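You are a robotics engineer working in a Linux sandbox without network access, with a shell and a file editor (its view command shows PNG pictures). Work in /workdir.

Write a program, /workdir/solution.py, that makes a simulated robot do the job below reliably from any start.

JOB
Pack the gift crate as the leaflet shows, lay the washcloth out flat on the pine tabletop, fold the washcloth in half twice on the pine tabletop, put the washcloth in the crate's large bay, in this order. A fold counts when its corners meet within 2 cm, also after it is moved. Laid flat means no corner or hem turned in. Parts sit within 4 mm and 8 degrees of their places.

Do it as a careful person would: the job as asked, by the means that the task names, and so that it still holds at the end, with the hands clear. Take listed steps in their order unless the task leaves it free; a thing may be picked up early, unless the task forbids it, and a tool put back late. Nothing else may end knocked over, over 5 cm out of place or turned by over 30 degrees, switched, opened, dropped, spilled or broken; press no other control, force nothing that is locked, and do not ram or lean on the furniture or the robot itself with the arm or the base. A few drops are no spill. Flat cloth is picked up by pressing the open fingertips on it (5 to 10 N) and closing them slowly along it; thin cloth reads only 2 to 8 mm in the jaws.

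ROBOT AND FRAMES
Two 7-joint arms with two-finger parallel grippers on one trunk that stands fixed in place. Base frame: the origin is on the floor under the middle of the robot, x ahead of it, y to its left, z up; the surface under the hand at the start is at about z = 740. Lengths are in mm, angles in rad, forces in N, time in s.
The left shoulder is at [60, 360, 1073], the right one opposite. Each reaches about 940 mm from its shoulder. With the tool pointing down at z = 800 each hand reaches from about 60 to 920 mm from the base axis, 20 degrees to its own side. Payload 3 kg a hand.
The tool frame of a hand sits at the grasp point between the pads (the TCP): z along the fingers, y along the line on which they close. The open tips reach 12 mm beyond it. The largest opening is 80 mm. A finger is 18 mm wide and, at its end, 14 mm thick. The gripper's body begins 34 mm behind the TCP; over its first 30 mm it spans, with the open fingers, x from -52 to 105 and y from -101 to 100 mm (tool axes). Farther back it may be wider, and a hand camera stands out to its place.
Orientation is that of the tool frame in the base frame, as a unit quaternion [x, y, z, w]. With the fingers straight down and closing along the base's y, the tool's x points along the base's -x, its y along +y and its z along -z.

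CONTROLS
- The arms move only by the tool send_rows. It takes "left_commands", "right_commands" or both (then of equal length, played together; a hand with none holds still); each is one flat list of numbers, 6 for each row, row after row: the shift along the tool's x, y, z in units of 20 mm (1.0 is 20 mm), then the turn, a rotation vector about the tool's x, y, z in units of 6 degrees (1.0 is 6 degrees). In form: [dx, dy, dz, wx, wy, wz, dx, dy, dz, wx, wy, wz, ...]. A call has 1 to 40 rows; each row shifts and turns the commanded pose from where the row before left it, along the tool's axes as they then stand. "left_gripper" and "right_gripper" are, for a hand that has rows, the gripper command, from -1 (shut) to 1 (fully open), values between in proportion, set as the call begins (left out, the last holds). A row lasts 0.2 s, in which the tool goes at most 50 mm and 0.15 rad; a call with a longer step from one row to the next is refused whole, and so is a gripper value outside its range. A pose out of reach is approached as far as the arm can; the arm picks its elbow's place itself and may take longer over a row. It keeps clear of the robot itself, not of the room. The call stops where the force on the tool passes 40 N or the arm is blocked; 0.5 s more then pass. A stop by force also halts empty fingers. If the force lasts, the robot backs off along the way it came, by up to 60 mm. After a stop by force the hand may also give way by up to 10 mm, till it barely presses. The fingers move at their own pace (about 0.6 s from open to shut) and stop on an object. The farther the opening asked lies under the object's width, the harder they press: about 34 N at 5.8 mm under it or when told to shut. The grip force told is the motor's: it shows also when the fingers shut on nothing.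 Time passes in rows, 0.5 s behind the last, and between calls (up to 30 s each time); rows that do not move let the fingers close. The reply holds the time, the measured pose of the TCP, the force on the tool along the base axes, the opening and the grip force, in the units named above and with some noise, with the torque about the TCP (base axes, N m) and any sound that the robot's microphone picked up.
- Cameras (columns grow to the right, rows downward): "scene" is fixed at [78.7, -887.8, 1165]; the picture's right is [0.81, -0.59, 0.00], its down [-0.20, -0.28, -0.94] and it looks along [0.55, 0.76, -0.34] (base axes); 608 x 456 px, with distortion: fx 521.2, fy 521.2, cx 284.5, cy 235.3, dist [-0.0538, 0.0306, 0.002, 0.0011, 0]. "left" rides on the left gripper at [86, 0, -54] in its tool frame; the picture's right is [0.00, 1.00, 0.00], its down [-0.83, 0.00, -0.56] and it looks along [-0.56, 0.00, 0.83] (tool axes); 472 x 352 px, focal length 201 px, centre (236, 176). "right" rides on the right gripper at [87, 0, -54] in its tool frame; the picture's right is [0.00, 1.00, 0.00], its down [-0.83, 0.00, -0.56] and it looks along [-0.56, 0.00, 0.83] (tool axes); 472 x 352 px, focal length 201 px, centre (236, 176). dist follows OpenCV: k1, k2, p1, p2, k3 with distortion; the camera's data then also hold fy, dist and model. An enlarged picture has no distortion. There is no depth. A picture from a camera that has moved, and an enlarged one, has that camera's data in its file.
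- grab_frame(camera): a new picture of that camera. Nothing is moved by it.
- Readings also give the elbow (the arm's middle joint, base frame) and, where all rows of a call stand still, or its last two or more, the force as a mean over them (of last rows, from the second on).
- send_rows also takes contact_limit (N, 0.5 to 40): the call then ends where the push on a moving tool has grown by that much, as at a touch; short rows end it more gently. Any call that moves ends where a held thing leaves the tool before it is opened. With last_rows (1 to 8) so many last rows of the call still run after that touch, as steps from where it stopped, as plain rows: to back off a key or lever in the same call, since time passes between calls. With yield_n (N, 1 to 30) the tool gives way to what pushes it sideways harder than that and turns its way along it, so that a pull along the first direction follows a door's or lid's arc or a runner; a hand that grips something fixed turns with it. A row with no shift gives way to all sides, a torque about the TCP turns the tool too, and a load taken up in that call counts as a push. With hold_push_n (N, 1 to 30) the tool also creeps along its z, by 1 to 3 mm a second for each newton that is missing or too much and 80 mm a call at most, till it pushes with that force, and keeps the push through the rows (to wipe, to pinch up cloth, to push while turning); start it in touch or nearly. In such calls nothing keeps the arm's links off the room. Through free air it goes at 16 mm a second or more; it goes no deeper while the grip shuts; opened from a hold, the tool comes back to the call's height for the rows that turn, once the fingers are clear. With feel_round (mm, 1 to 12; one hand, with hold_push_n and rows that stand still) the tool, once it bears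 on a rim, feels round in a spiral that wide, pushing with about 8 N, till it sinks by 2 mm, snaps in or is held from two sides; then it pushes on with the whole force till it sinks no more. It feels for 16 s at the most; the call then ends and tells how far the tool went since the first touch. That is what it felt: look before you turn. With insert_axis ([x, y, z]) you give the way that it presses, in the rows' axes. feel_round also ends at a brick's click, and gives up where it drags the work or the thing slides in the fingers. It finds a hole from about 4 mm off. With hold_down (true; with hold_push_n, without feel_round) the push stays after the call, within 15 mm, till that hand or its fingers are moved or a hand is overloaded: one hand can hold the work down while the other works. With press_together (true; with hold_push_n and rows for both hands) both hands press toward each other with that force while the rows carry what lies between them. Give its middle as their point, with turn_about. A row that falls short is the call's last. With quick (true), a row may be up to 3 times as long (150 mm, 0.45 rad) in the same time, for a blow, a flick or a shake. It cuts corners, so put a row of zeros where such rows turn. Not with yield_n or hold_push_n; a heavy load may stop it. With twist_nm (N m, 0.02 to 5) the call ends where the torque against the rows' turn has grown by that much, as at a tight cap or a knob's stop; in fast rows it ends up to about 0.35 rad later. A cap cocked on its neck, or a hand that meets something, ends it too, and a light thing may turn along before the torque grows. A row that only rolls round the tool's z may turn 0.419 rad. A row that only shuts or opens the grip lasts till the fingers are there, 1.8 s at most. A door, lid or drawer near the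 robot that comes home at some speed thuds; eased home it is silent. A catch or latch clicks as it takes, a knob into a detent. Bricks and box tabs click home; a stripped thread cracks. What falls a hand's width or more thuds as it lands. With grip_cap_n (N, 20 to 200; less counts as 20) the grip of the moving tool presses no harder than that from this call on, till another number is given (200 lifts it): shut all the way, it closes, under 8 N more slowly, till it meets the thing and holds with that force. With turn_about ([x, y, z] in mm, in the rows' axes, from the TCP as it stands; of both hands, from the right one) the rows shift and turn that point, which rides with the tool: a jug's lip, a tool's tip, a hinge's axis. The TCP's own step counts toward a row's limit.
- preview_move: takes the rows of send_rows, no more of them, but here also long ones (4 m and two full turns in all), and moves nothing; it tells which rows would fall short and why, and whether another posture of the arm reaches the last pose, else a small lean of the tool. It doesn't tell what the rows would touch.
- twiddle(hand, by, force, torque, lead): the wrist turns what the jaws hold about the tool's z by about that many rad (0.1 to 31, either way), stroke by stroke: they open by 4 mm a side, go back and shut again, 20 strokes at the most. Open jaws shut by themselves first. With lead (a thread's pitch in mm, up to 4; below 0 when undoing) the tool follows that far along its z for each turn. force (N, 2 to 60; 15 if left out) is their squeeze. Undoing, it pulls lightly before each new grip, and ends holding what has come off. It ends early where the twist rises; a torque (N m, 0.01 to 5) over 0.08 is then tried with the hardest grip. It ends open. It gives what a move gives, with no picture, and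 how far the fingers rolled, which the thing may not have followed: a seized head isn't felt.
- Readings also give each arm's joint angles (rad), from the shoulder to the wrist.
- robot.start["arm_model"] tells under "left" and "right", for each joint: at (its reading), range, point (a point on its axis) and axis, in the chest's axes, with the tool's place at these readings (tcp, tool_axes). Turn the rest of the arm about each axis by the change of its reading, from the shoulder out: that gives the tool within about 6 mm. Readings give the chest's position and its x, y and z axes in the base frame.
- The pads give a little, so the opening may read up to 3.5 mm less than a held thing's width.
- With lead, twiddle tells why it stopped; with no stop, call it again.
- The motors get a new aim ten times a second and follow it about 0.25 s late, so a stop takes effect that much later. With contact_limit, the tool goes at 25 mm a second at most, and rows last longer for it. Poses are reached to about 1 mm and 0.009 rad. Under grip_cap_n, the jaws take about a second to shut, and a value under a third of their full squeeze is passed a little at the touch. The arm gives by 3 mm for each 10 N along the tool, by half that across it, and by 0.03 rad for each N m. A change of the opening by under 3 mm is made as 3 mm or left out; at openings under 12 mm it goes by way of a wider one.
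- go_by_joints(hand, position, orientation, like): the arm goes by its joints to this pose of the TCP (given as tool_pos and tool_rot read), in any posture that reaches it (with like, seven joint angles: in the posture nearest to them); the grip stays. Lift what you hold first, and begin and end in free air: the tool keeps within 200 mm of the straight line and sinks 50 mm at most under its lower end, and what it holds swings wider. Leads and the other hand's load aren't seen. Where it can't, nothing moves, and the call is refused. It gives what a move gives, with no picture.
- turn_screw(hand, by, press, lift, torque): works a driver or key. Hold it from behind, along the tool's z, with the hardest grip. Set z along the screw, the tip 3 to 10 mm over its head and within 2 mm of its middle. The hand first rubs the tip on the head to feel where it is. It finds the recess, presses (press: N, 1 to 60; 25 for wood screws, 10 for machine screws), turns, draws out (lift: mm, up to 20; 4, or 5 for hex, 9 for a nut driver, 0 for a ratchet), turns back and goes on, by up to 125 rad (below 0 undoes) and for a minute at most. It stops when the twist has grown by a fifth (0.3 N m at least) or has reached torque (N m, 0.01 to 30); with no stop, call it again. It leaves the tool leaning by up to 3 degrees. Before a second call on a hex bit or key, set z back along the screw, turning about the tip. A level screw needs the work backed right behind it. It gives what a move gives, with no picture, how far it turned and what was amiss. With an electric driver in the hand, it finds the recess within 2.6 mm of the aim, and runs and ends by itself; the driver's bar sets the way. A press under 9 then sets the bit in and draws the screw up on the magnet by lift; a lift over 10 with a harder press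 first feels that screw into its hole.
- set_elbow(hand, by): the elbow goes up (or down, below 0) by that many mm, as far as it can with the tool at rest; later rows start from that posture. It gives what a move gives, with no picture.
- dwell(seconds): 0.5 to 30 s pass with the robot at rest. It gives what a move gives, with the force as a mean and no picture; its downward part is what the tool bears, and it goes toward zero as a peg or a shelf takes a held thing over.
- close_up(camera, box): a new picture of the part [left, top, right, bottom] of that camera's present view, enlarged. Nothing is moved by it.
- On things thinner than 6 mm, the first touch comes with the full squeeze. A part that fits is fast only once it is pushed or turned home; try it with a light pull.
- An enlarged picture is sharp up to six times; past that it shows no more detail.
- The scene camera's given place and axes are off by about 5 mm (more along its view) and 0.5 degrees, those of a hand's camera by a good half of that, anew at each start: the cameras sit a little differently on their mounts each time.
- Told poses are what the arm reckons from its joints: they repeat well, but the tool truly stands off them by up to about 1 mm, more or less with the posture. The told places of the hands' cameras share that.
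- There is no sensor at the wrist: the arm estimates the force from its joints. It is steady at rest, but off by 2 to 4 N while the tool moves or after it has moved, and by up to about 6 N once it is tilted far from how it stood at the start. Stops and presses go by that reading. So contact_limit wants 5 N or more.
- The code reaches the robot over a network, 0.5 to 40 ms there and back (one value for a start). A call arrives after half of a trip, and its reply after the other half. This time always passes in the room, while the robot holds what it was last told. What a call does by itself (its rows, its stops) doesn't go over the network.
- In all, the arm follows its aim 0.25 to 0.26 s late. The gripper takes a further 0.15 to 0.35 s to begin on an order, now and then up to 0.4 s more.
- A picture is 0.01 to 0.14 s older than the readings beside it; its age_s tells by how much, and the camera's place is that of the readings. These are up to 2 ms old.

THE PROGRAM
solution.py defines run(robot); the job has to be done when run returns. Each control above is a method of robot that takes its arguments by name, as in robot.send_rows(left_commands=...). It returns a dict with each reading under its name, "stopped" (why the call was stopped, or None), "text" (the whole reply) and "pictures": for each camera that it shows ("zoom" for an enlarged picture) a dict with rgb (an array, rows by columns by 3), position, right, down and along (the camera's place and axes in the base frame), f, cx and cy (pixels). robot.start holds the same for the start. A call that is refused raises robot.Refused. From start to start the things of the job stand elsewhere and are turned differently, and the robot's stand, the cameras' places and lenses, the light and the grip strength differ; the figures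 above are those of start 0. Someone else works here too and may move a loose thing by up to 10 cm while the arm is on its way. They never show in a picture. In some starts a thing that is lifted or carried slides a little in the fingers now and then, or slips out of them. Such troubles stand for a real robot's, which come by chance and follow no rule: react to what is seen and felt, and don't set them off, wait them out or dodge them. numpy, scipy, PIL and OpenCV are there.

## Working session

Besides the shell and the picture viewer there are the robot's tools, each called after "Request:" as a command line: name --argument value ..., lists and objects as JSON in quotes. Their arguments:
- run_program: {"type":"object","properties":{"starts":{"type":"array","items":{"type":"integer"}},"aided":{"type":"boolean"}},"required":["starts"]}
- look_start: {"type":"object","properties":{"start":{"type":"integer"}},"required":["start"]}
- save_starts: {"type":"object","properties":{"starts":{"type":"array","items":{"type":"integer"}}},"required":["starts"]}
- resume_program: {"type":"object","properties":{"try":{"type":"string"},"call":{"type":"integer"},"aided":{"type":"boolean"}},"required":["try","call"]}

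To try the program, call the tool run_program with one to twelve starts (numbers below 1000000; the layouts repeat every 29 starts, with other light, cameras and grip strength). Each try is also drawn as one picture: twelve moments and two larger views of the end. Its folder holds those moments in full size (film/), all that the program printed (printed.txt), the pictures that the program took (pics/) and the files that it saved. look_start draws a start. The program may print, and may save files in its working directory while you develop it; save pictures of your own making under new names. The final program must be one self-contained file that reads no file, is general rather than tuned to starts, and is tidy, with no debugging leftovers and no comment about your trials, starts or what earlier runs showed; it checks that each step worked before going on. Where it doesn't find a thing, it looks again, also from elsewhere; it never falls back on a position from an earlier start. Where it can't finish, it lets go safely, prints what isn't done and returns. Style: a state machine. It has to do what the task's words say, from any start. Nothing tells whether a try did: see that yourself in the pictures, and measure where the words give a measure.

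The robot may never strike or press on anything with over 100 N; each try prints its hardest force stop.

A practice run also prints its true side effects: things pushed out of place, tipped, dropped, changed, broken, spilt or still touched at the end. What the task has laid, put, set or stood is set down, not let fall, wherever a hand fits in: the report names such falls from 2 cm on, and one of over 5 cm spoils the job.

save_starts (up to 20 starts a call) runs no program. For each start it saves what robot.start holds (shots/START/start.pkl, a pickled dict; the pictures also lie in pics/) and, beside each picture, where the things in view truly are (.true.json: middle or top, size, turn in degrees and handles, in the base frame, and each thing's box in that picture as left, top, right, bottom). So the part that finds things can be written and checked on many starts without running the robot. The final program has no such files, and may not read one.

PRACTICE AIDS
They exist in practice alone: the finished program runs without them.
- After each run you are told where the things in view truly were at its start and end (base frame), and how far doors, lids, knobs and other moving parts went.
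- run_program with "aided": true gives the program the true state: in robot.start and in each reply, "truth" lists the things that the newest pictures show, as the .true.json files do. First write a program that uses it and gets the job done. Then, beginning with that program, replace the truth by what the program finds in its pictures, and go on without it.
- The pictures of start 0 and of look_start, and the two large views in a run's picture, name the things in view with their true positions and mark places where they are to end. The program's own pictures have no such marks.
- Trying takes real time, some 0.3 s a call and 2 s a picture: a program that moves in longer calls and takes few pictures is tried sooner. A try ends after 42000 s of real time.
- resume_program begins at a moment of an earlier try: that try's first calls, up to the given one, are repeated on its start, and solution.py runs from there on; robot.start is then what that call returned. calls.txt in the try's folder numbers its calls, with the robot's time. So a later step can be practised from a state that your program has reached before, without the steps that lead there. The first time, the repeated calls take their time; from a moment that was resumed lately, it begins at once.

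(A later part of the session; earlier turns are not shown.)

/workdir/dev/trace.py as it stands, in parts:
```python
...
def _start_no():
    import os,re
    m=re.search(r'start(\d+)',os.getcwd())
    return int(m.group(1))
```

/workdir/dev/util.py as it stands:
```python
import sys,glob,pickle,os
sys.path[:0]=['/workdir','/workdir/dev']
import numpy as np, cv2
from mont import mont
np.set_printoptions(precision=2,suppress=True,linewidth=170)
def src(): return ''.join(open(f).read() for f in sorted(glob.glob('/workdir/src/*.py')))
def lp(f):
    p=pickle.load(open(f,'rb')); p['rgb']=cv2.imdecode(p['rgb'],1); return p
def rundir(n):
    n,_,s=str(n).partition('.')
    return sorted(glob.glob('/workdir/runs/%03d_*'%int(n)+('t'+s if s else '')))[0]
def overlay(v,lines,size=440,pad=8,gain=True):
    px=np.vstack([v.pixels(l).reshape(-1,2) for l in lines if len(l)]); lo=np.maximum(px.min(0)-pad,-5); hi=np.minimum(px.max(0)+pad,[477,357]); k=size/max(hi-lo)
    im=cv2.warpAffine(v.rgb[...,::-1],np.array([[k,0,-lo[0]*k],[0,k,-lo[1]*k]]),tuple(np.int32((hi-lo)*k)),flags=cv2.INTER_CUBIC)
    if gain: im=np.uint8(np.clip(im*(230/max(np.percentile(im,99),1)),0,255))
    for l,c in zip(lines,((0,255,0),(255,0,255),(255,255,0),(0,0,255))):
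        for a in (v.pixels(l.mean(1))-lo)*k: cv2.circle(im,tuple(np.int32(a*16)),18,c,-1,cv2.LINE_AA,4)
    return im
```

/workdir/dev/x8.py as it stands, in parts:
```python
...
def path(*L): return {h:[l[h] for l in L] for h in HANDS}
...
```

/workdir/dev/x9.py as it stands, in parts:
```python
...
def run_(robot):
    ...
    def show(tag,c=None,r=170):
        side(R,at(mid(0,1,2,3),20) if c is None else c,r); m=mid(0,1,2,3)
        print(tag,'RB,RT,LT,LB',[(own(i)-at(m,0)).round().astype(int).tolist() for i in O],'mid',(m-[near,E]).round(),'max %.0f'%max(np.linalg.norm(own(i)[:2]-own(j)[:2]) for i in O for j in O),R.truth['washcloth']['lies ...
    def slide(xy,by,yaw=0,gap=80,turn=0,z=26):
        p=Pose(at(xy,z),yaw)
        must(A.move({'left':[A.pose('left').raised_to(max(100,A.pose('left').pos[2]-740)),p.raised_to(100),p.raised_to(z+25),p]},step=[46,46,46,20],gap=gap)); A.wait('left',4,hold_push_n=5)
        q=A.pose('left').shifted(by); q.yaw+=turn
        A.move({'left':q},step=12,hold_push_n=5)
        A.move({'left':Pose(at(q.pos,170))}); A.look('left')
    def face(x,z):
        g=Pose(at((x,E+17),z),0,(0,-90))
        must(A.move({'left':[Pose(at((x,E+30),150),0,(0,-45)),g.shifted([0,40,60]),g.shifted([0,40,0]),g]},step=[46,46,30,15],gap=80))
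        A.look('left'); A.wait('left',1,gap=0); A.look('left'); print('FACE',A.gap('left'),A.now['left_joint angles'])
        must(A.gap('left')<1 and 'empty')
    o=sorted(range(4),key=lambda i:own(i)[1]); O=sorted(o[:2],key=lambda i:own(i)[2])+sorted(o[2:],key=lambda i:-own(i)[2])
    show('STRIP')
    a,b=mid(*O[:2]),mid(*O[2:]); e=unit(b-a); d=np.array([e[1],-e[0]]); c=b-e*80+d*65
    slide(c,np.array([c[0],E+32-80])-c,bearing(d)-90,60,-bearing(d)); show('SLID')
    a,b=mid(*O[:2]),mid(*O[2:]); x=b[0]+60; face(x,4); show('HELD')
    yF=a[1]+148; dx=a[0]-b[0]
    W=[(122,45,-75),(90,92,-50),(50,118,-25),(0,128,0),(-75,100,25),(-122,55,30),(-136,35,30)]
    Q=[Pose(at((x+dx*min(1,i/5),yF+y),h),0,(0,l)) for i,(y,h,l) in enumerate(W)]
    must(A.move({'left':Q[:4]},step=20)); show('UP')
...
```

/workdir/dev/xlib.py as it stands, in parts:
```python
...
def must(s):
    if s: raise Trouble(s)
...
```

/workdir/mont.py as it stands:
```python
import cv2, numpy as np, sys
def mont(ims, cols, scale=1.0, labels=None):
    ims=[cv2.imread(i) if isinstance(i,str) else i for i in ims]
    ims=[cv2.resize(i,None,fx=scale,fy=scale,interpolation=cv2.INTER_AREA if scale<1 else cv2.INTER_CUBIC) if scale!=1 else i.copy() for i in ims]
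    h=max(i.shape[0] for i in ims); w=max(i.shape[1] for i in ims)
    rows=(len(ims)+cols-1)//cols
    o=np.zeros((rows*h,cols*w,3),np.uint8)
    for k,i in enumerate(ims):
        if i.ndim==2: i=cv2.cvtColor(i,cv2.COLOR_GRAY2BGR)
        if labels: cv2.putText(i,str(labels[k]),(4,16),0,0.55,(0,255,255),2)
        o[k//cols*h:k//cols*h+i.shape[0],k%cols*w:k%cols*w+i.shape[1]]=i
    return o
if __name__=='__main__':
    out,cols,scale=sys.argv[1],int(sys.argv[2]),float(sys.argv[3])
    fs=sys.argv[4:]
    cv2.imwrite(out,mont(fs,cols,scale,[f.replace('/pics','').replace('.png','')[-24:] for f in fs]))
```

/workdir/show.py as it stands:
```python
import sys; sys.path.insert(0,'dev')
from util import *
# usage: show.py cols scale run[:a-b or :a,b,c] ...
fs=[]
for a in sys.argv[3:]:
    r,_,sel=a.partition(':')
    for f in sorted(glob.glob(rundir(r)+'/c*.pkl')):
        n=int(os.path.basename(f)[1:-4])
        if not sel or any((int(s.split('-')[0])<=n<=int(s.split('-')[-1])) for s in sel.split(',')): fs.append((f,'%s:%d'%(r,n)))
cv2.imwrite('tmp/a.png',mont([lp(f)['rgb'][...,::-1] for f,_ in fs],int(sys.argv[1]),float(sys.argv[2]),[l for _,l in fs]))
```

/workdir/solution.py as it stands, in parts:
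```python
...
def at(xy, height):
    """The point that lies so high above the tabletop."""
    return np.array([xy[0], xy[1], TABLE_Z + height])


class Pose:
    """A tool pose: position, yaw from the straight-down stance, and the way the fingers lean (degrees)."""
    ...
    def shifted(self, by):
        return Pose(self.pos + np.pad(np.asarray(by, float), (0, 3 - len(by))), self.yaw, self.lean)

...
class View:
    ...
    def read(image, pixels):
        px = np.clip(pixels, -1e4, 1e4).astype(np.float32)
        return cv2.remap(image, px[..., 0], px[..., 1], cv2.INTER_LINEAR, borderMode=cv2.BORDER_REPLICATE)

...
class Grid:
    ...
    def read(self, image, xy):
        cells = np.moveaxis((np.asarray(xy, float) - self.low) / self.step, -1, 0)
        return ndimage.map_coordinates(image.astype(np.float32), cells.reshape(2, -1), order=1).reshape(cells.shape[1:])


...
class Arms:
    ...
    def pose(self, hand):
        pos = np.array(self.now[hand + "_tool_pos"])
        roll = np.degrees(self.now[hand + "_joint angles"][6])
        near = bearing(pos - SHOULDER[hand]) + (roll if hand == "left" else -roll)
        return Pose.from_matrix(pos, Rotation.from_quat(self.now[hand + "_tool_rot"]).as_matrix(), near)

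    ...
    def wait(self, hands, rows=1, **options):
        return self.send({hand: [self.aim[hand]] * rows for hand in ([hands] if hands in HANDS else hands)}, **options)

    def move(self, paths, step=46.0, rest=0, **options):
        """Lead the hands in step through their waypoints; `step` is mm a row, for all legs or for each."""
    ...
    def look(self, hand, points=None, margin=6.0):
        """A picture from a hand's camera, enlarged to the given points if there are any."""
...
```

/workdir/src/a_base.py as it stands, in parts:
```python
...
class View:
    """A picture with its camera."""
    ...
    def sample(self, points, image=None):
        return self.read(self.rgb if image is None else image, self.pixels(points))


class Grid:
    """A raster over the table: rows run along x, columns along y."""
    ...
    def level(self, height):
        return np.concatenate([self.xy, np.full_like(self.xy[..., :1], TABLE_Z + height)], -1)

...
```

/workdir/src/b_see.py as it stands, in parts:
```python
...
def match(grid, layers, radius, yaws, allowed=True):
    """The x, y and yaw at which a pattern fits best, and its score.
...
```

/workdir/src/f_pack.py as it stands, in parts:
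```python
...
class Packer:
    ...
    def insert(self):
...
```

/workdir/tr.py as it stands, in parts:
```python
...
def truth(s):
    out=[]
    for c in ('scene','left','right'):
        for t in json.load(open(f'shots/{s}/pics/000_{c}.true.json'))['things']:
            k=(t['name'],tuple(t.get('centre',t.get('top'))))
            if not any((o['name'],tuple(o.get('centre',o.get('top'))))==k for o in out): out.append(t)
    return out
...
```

View /workdir/tmp/a.png

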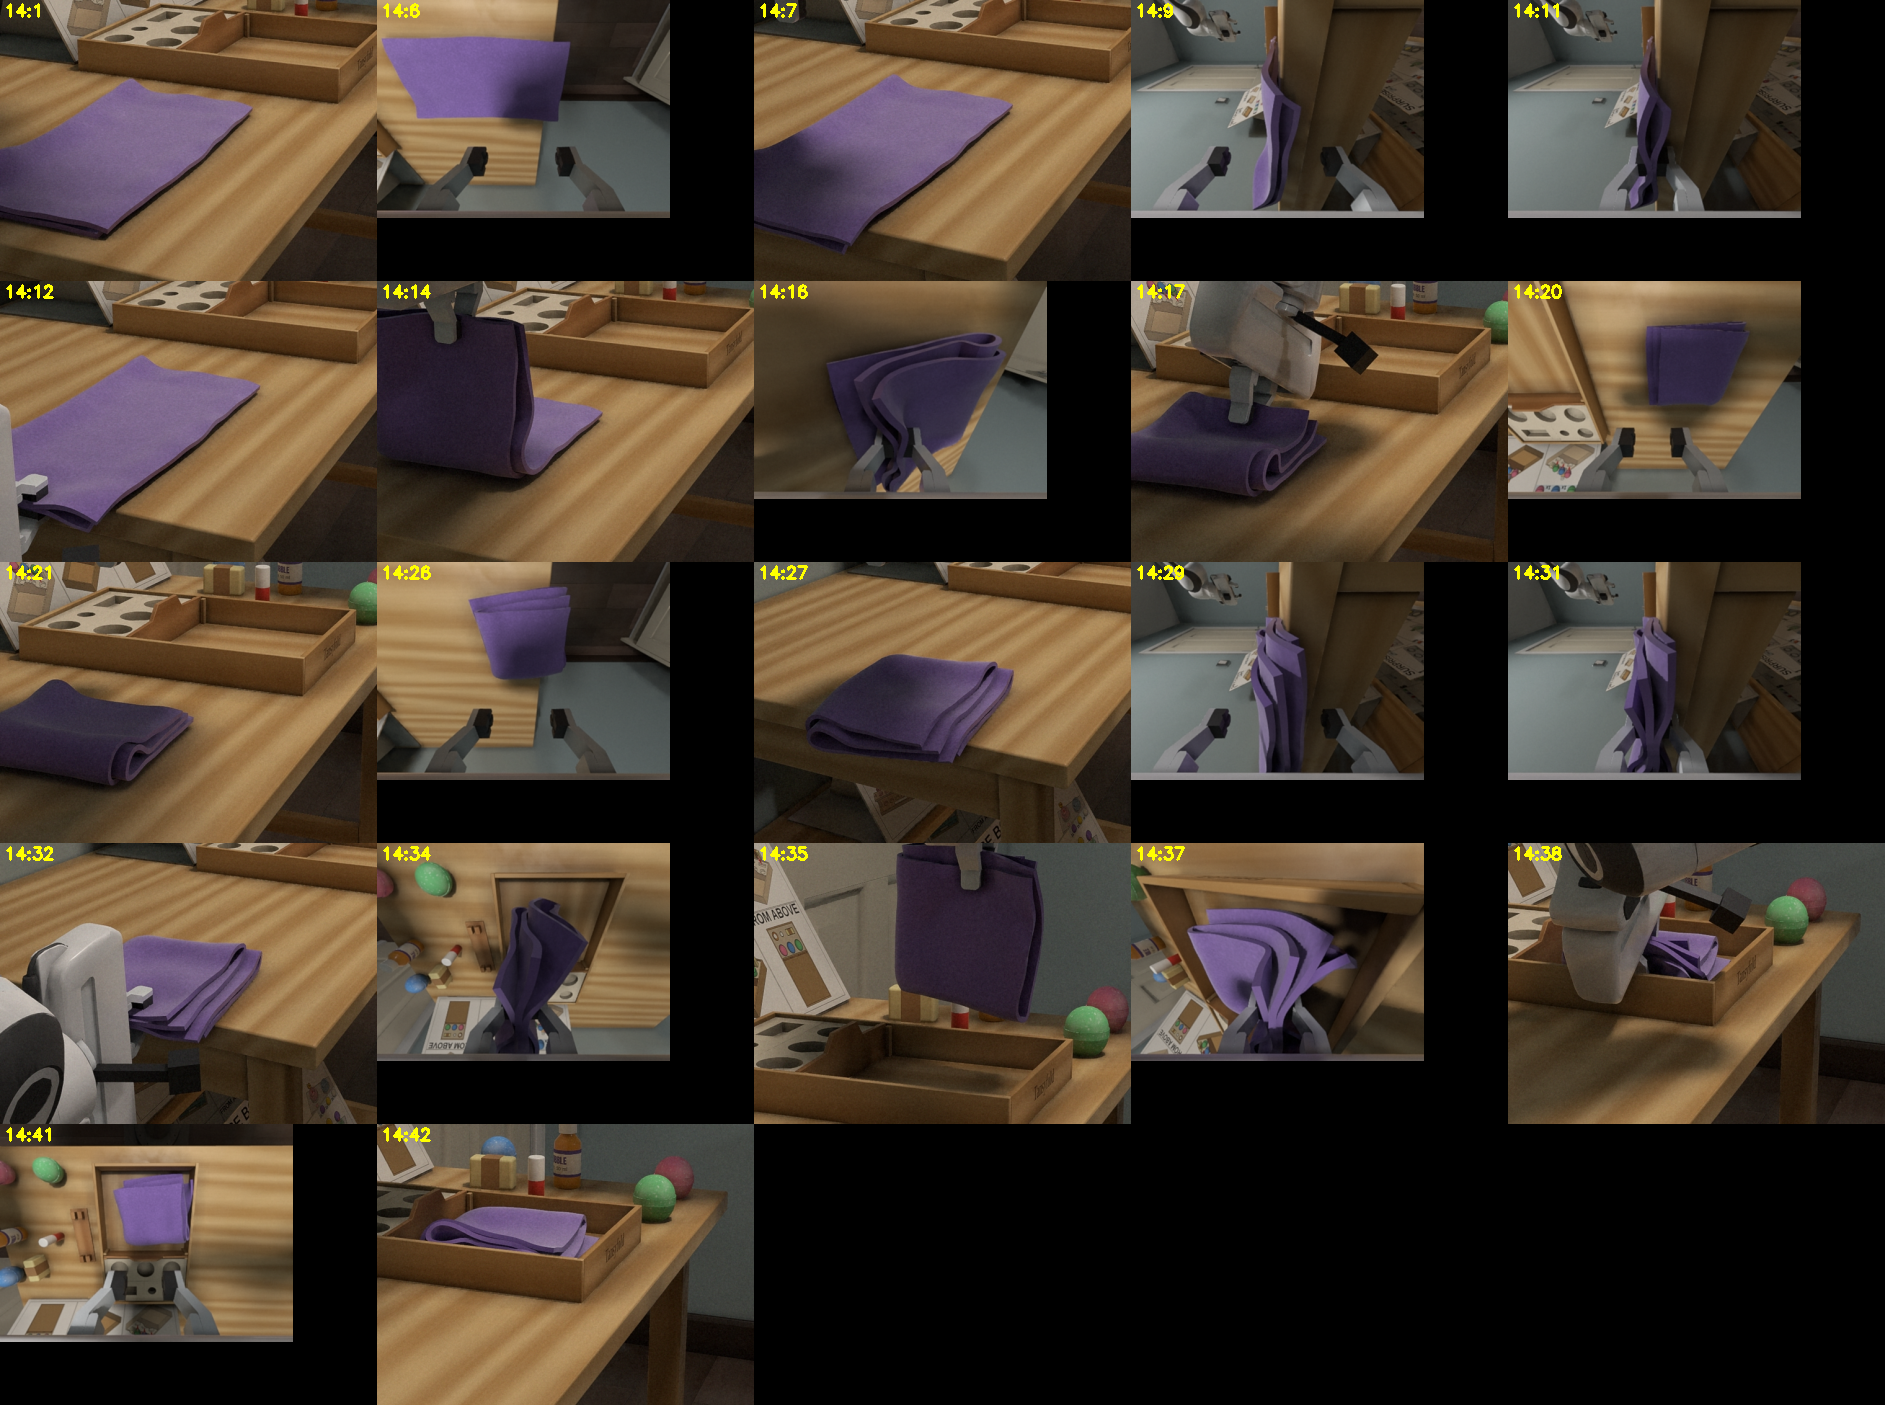

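```bash
cd /workdir
sed -i 's/(-70,100,25),(-110,55,30),(-120,35,30)/(-75,100,25),(-122,55,30),(-136,35,30)/; s/((-55,150,0),(-10,125,-20),(35,80,-30),(50,42,-30))/((-65,150,0),(-25,125,-20),(20,80,-30),(34,42,-30))/; s/bay\[1\]-55/bay[1]-65/' dev/x9.py; cat src/*.py dev/trace.py dev/xlib.py dev/x9.py > solution.py
```

```text
(no output)
```

Request:
resume_program --try "013_start76" --call 107 --aided true

```text
start 76: the program ran to its end; ended at 240 s after 46 calls; force stops 0; side effects: none; picture: runs/015_start76/film.png
truly, at the start (base frame, mm): crate divider middle [550.0, -233.0, 771.0], turned 3.0 degrees; bubble bath bottle middle [541.0, -388.0, 782.0], turned -124.0 degrees; lip balm middle [548.0, -289.0, 769.0], turned 47.0 degrees; guest soap middle [626.0, -349.0, 760.0], turned -175.0 degrees; gift ball middle [404.0, -381.0, 765.0], turned 165.0 degrees; gift ball middle [648.0, -421.0, 765.0], turned 108.0 degrees; gift ball middle [402.0, -274.0, 765.0], turned -47.0 degrees; washcloth middle [590.0, 250.0, 759.0], its own corners [[563.0, 345.0, 743.0], [525.0, 239.0, 743.0], [696.0, 108.0, 743.0], [680.0, 326.0, 744.0]], 39% lying open; pine tabletop top [648.0, -10.0, 740.0], turned -90.0 degrees; crate's large bay top [492.0, -75.0, 745.0], turned -90.0 degrees; divider rest middle [550.0, -233.0, 749.0], turned -87.0 degrees; pine gift crate middle [556.0, -75.0, 760.0], turned -90.0 degrees; leaflet middle [832.0, -200.0, 873.0], turned -90.0 degrees
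truly, at the end (base frame, mm): crate divider middle [589.0, -75.0, 772.0], turned 90.0 degrees; bubble bath bottle middle [541.0, -388.0, 782.0], turned -124.0 degrees; lip balm middle [548.0, -289.0, 769.0], turned 47.0 degrees; guest soap middle [626.0, -349.0, 760.0], turned -175.0 degrees; gift ball middle [404.0, -381.0, 765.0], turned 165.0 degrees; gift ball middle [648.0, -421.0, 765.0], turned 108.0 degrees; gift ball middle [402.0, -274.0, 765.0], turned -47.0 degrees; washcloth middle [491.0, -64.0, 757.0], its own corners [[411.0, -4.0, 761.0], [420.0, 15.0, 752.0], [431.0, 20.0, 749.0], [422.0, -14.0, 768.0]], 28% lying open; pine tabletop top [648.0, -10.0, 740.0], turned -90.0 degrees; crate's large bay top [492.0, -75.0, 745.0], turned -90.0 degrees; pine gift crate middle [556.0, -75.0, 760.0], turned -90.0 degrees; divider rest middle [550.0, -231.0, 749.0], turned -87.0 degrees; leaflet middle [832.0, -200.0, 873.0], turned -90.0 degrees
.24 804.0 
  #40 t239.7 L[11] [532.5,-74.5,959.8] y-0.1 l[-20.1,-0.1] F[0.8,0.4,-0.2] g29.8 
        cloth [[411,-4,761],[420,15,752],[431,20,749],[422,-14,768]] 0.28 777.0 
  #41 grab_frame {'camera': 'left'}
  #42 close_up {'camera': 'scene', 'box': [223, 194, 426, 345]}
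BAY RB,RT,LT,LB [[10, 16, 9], [-1, 11, 12], [-10, -8, 21], [1, -18, 28]] mid [  73. -416.] max 35 0.28 777.0
[-70.5   79.25]
```

```bash
cd /workdir; grep -E "^[A-Z]|STOP|TXT" runs/015_start76/printed.txt | cut -c1-200; python3 show.py 4 0.55 15:16,20,21,26,37,38,41,42
```

```text
STRIP RB,RT,LT,LB [[9, -148, 3], [-3, -146, 7], [-6, 145, 7], [1, 148, 3]] mid [ 120. -179.] max 296 0.51 773.0
SLID RB,RT,LT,LB [[5, -147, 3], [-7, -146, 7], [-3, 146, -1], [4, 146, -9]] mid [ 118. -120.] max 293 0.52 773.0
FACE 5.3 [-0.836, 1.072, 0.276, 1.772, 0.841, 1.595, -1.175]
HELD RB,RT,LT,LB [[5, -147, 3], [-7, -146, 7], [-2, 146, 2], [5, 148, -5]] mid [ 118. -120.] max 295 0.52 773.0
UP RB,RT,LT,LB [[4, -78, 3], [-8, -77, 7], [0, 74, 140], [4, 80, 140]] mid [ 119. -189.] max 158 0.31 881.0
OVER RB,RT,LT,LB [[5, -2, 3], [-7, -2, 8], [-2, 0, 34], [3, 4, 42]] mid [ 118. -270.] max 12 0.25 786.0
FOLD2 RB,RT,LT,LB [[7, 0, 3], [-6, 1, 8], [-1, -5, 15], [1, 5, 22]] mid [ 116. -275.] max 13 0.26 777.0
TWIST RB,RT,LT,LB [[-1, -8, -6], [0, 2, -8], [-6, 4, 7], [6, 3, 13]] mid [110.  24.] max 13 0.26 776.0
FACE 9.9 [-0.927, 1.075, 0.36, 1.805, 0.763, 1.55, -1.148]
HELD RB,RT,LT,LB [[-1, -8, -2], [-1, 4, 1], [-6, 2, 11], [8, 2, 20]] mid [110.  27.] max 14 0.27 776.0
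HANG RB,RT,LT,LB [[3, 15, 204], [0, 12, 213], [-8, -9, 211], [6, -19, 208]] mid [  73. -555.] max 34 0.09 960.0
LOW RB,RT,LT,LB [[2, 10, 39], [-2, 11, 50], [-8, -4, 57], [8, -18, 58]] mid [  72. -451.] max 30 0.22 805.0
BAY RB,RT,LT,LB [[10, 16, 9], [-1, 11, 12], [-10, -8, 21], [1, -18, 28]] mid [  73. -416.] max 35 0.28 777.0
```

View /workdir/tmp/a.png

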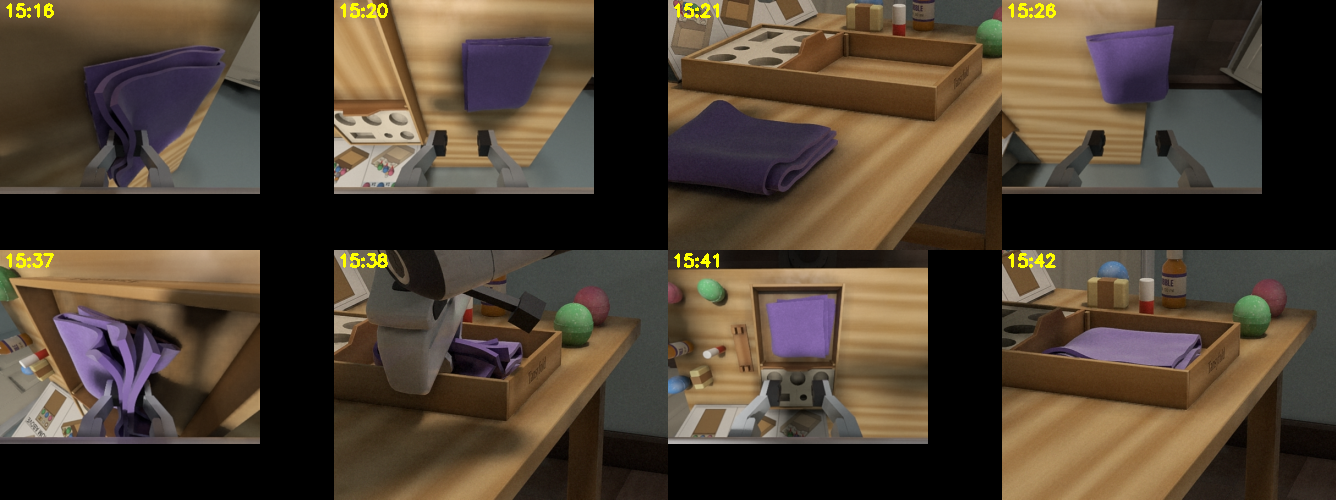

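```bash
cd /workdir && sed -n '128,136p' runs/015_start76/calls.txt; python3 - <<'E'
s=open('dev/x9.py').read()
head=s[:s.index("    o=sorted(range(4)")]
tail='''    import os,re
    k=int(re.search(r'(\\d+)_start',os.getcwd()).group(1))-16
    WIPE=((-115,195,-45),(-110,160,-45),(-50,120,-45),(5,95,-45),(30,72,-45),(42,57,-45))
    DIRECT=((-50,195,-45),(-40,125,-45),(5,95,-45),(30,72,-45),(42,57,-45))
    turn,W=[(-90,WIPE),(-180,WIPE),(-180,DIRECT)][k]
    O=sorted(range(4),key=lambda i:own(i)[2]); show('FOLD2')
    c=mid(*O)+[74,72]
    slide(c,np.array([c[0],E+30-74])-c,-turn/2-45,50,turn,36); show('TWIST')
    c=mid(*O); x=c[0]+(60 if turn==-90 else -60); face(x,7); show('HELD')
    bay=np.array(R.truth['pine gift crate']['centre'][:2])+[-64.5,0]; bx=bay[0]+(-14 if turn==-90 else 14)
    Q=[Pose(at((bx,bay[1]+y),h),0,(0,l)) for y,h,l in W]
    must(A.move({'left':[Pose(at((x,E+10),60),0,(0,-85)),Pose(at((x,E-20),130),0,(0,-75)),Pose(at((x,E-100),195),0,(0,-70)),Q[0]]},step=25,rest=3)); A.look('left'); show('HANG',at(bay,100))
    must(A.move({'left':Q[1:-2]},step=16)); A.look('left'); show('MID')
    must(A.move({'left':Q[-2:]},step=16)); A.look('left'); show('LOW')
    A.wait('left',1,gap=30); q=A.pose('left')
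    A.move({'left':[q.shifted([0,20,14]),q.shifted([0,35,45]),Pose(at(bay+[40,0],220),0,(-20,0))]},step=[10,15,40]); A.look('left'); show('BAY'); print(mid(*O)-bay)
'''
open('dev/x10.py','w').write(head+tail)
E
cat src/*.py dev/trace.py dev/xlib.py dev/x10.py > solution.py; python3 -c "import ast;ast.parse(open('solution.py').read())"
```

```text
128 206.4 s close_up
129 207.6 s send_rows
130 209.6 s send_rows
131 209.7 s grab_frame
132 209.7 s close_up
133 211.7 s send_rows
134 213.0 s send_rows
135 216.4 s send_rows
136 219.2 s send_rows
```

Request:
resume_program --try "015_start76" --call 130 --aided true

```text
start 76: the program ran to its end; ended at 244 s after 29 calls; force stops 0; side effects: none; picture: runs/016_start76/film.png
truly, at the start (base frame, mm): crate divider middle [550.0, -233.0, 771.0], turned 3.0 degrees; bubble bath bottle middle [541.0, -388.0, 782.0], turned -124.0 degrees; lip balm middle [548.0, -289.0, 769.0], turned 47.0 degrees; guest soap middle [626.0, -349.0, 760.0], turned -175.0 degrees; gift ball middle [404.0, -381.0, 765.0], turned 165.0 degrees; gift ball middle [648.0, -421.0, 765.0], turned 108.0 degrees; gift ball middle [402.0, -274.0, 765.0], turned -47.0 degrees; washcloth middle [590.0, 250.0, 759.0], its own corners [[563.0, 345.0, 743.0], [525.0, 239.0, 743.0], [696.0, 108.0, 743.0], [680.0, 326.0, 744.0]], 39% lying open; pine tabletop top [648.0, -10.0, 740.0], turned -90.0 degrees; crate's large bay top [492.0, -75.0, 745.0], turned -90.0 degrees; divider rest middle [550.0, -233.0, 749.0], turned -87.0 degrees; pine gift crate middle [556.0, -75.0, 760.0], turned -90.0 degrees; leaflet middle [832.0, -200.0, 873.0], turned -90.0 degrees
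truly, at the end (base frame, mm): crate divider middle [589.0, -75.0, 772.0], turned 90.0 degrees; bubble bath bottle middle [541.0, -388.0, 782.0], turned -124.0 degrees; lip balm middle [548.0, -289.0, 769.0], turned 47.0 degrees; guest soap middle [626.0, -349.0, 760.0], turned -175.0 degrees; gift ball middle [404.0, -381.0, 765.0], turned 165.0 degrees; gift ball middle [648.0, -421.0, 765.0], turned 108.0 degrees; gift ball middle [402.0, -274.0, 765.0], turned -47.0 degrees; washcloth middle [489.0, -73.0, 758.0], its own corners [[414.0, -7.0, 761.0], [420.0, 1.0, 756.0], [422.0, 0.0, 750.0], [426.0, -12.0, 768.0]], 28% lying open; pine tabletop top [648.0, -10.0, 740.0], turned -90.0 degrees; crate's large bay top [492.0, -75.0, 745.0], turned -90.0 degrees; pine gift crate middle [556.0, -75.0, 760.0], turned -90.0 degrees; divider rest middle [550.0, -231.0, 749.0], turned -87.0 degrees; leaflet middle [832.0, -200.0, 873.0], turned -90.0 degrees
3,796]] 0.26 809.0 
  #23 t243.9 L[12] [532.1,-75.1,960.4] y0.3 l[-19.8,-0.1] F[1.3,-0.2,-1.2] g30.0 
        cloth [[414,-7,761],[420,1,756],[422,0,750],[426,-12,768]] 0.28 778.0 
  #24 grab_frame {'camera': 'left'}
  #25 close_up {'camera': 'scene', 'box': [226, 193, 427, 343]}
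BAY RB,RT,LT,LB [[2, 4, 10], [0, 6, 16], [-6, -2, 21], [6, -8, 28]] mid [  72. -424.] max 14 0.28 778.0
[-71.   70.5]
```

Request:
resume_program --try "015_start76" --call 130 --aided true

```text
start 76: the program ran to its end; ended at 248 s after 29 calls; force stops 0; side effects: none; picture: runs/017_start76/film.png
truly, at the start (base frame, mm): crate divider middle [550.0, -233.0, 771.0], turned 3.0 degrees; bubble bath bottle middle [541.0, -388.0, 782.0], turned -124.0 degrees; lip balm middle [548.0, -289.0, 769.0], turned 47.0 degrees; guest soap middle [626.0, -349.0, 760.0], turned -175.0 degrees; gift ball middle [404.0, -381.0, 765.0], turned 165.0 degrees; gift ball middle [648.0, -421.0, 765.0], turned 108.0 degrees; gift ball middle [402.0, -274.0, 765.0], turned -47.0 degrees; washcloth middle [590.0, 250.0, 759.0], its own corners [[563.0, 345.0, 743.0], [525.0, 239.0, 743.0], [696.0, 108.0, 743.0], [680.0, 326.0, 744.0]], 39% lying open; pine tabletop top [648.0, -10.0, 740.0], turned -90.0 degrees; crate's large bay top [492.0, -75.0, 745.0], turned -90.0 degrees; divider rest middle [550.0, -233.0, 749.0], turned -87.0 degrees; pine gift crate middle [556.0, -75.0, 760.0], turned -90.0 degrees; leaflet middle [832.0, -200.0, 873.0], turned -90.0 degrees
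truly, at the end (base frame, mm): crate divider middle [589.0, -75.0, 772.0], turned 90.0 degrees; bubble bath bottle middle [541.0, -388.0, 782.0], turned -124.0 degrees; lip balm middle [548.0, -289.0, 769.0], turned 47.0 degrees; guest soap middle [626.0, -349.0, 760.0], turned -175.0 degrees; gift ball middle [404.0, -381.0, 765.0], turned 165.0 degrees; gift ball middle [648.0, -421.0, 765.0], turned 108.0 degrees; gift ball middle [402.0, -274.0, 765.0], turned -47.0 degrees; washcloth middle [504.0, -74.0, 757.0], its own corners [[567.0, 6.0, 762.0], [569.0, 6.0, 754.0], [558.0, 3.0, 749.0], [569.0, -14.0, 767.0]], 27% lying open; pine tabletop top [648.0, -10.0, 740.0], turned -90.0 degrees; crate's large bay top [492.0, -75.0, 745.0], turned -90.0 degrees; pine gift crate middle [556.0, -75.0, 760.0], turned -90.0 degrees; divider rest middle [550.0, -231.0, 749.0], turned -87.0 degrees; leaflet middle [832.0, -200.0, 873.0], turned -90.0 degrees
7,-22,794]] 0.25 808.0 
  #23 t247.9 L[12] [530.1,-75.4,960.6] y0.1 l[-20.1,0.2] F[1.6,0.7,-0.5] g30.2 
        cloth [[567,6,762],[569,6,754],[558,3,749],[569,-14,767]] 0.27 774.0 
  #24 grab_frame {'camera': 'left'}
  #25 close_up {'camera': 'scene', 'box': [151, 187, 343, 332]}
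BAY RB,RT,LT,LB [[-8, 3, 9], [3, 6, 14], [1, 6, 22], [3, -14, 27]] mid [ 218. -420.] max 20 0.27 774.0
[74.25 75.25]
```

```bash
cd /workdir; for r in 016 017; do stat -c %y runs/${r}_start76/printed.txt; grep -E "^[A-Z\[]|STOP|TXT" runs/${r}_start76/printed.txt | cut -c1-200; done; python3 show.py 8 0.4 16:14-26 17:14-26
```

```text
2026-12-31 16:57:04.001011117 +0000
FOLD2 RB,RT,LT,LB [[7, 0, 3], [-6, 1, 8], [-1, -5, 15], [1, 5, 22]] mid [ 116. -275.] max 13 0.26 777.0
TWIST RB,RT,LT,LB [[-1, -8, -5], [0, 2, -7], [-6, 4, 8], [6, 2, 14]] mid [115.  24.] max 13 0.27 777.0
FACE 10.1 [-0.923, 1.079, 0.365, 1.798, 0.77, 1.546, -1.138]
HELD RB,RT,LT,LB [[-2, -7, -1], [0, 5, 1], [-6, 2, 13], [8, 1, 22]] mid [116.  26.] max 13 0.27 777.0
HANG RB,RT,LT,LB [[3, 6, 184], [0, 10, 192], [-8, -2, 200], [5, -14, 207]] mid [  73. -598.] max 24 0.13 950.0
MID RB,RT,LT,LB [[3, 8, 83], [0, 10, 92], [-8, -2, 101], [5, -14, 108]] mid [  72. -478.] max 25 0.2 850.0
LOW RB,RT,LT,LB [[4, 8, 43], [2, 10, 50], [-9, -3, 60], [3, -16, 70]] mid [  74. -439.] max 26 0.25 814.0
BAY RB,RT,LT,LB [[2, 4, 10], [0, 6, 16], [-6, -2, 21], [6, -8, 28]] mid [  72. -424.] max 14 0.28 778.0
[-71.   70.5]
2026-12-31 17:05:28.567925351 +0000
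FOLD2 RB,RT,LT,LB [[7, 0, 3], [-6, 1, 8], [-1, -5, 15], [1, 5, 22]] mid [ 116. -275.] max 13 0.26 777.0
TWIST RB,RT,LT,LB [[-7, -3, -15], [4, -1, -12], [2, 6, -2], [2, -3, 14]] mid [252.  33.] max 13 0.26 772.0
FACE 10.4 [-1.03, 1.159, 0.501, 1.749, 0.665, 1.485, -1.051]
HELD RB,RT,LT,LB [[-6, -1, -4], [4, 0, -3], [2, 6, 21], [1, -6, 25]] mid [250.  37.] max 12 0.27 770.0
HANG RB,RT,LT,LB [[-10, 16, 193], [-3, 15, 192], [8, -10, 224], [5, -21, 219]] mid [ 208. -594.] max 40 0.13 964.0
MID RB,RT,LT,LB [[-12, 16, 87], [-6, 16, 88], [11, -11, 123], [8, -22, 119]] mid [ 206. -472.] max 43 0.2 863.0
LOW RB,RT,LT,LB [[-7, 13, 53], [0, 14, 55], [4, -9, 87], [2, -19, 82]] mid [ 212. -440.] max 33 0.24 827.0
BAY RB,RT,LT,LB [[-8, 3, 9], [3, 6, 14], [1, 6, 22], [3, -14, 27]] mid [ 218. -420.] max 20 0.27 774.0
[74.25 75.25]
```

View /workdir/tmp/a.png

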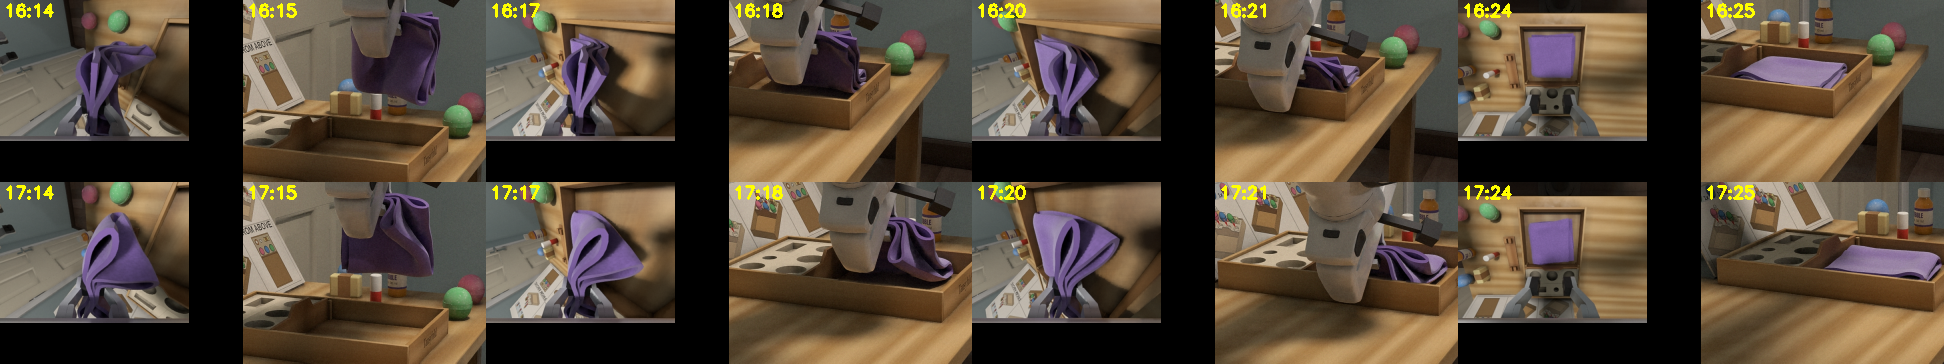

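```bash
cd /workdir
python3 - <<'E'
import sys; sys.path.insert(0,'dev')
from util import *
import re
S={}
for d in sorted(glob.glob('runs/01[23]_*')):
    L=open(d+'/printed.txt').read().split('\n'); last=None; o=[]
    for l in L:
        m=re.match(r'  #(\d+) close_up',l)
        if m: last=int(m.group(1))
        if l.startswith('SURVEY'): o.append(d+'/c%03d.pkl'%last)
    S[d]=o
pickle.dump(S,open('tmp/surveys.pkl','wb'))
print({k[5:]:len(v) for k,v in S.items()})
exec(src())
ims=[];lab=[]
for d,o in S.items():
    if not o: continue
    p=lp(o[0]); v=View(p); t=[t for t in p['truth'] if t['name']=='washcloth'][0]; c=np.array(t['centre'][:2])
    G=Grid(c-[150,190],c+[150,170],1.0); im=v.sample(G.level(3))[...,::-1].copy()
    im=np.uint8(np.clip(im*(230/np.percentile(im,99)),0,255))
    for k,q in enumerate(t['own_corners']):
        a=tuple(np.int32((np.array(q[:2])-G.low)[::-1]).tolist()); cv2.circle(im,a,7,[(0,0,255),(0,255,255),(0,255,0),(255,255,0)][k],1)
    ims.append(im[::-1,::-1].copy()); lab.append(d[5:])
cv2.imwrite('tmp/a.png',mont(ims,6,0.85,lab)); print(p['rgb'].shape)
E
```

```text
{'012_start0': 5, '012_start1': 1, '012_start12': 1, '012_start15': 2, '012_start17': 7, '012_start18': 6, '012_start19': 1, '012_start2': 6, '012_start21': 6, '012_start27': 1, '012_start3': 1, '012_start5': 9, '013_start58': 7, '013_start59': 6, '013_start60': 7, '013_start61': 6, '013_start63': 6, '013_start70': 0, '013_start73': 7, '013_start75': 7, '013_start76': 6, '013_start77': 6, '013_start79': 2, '013_start85': 6}
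(352, 472, 3)
```

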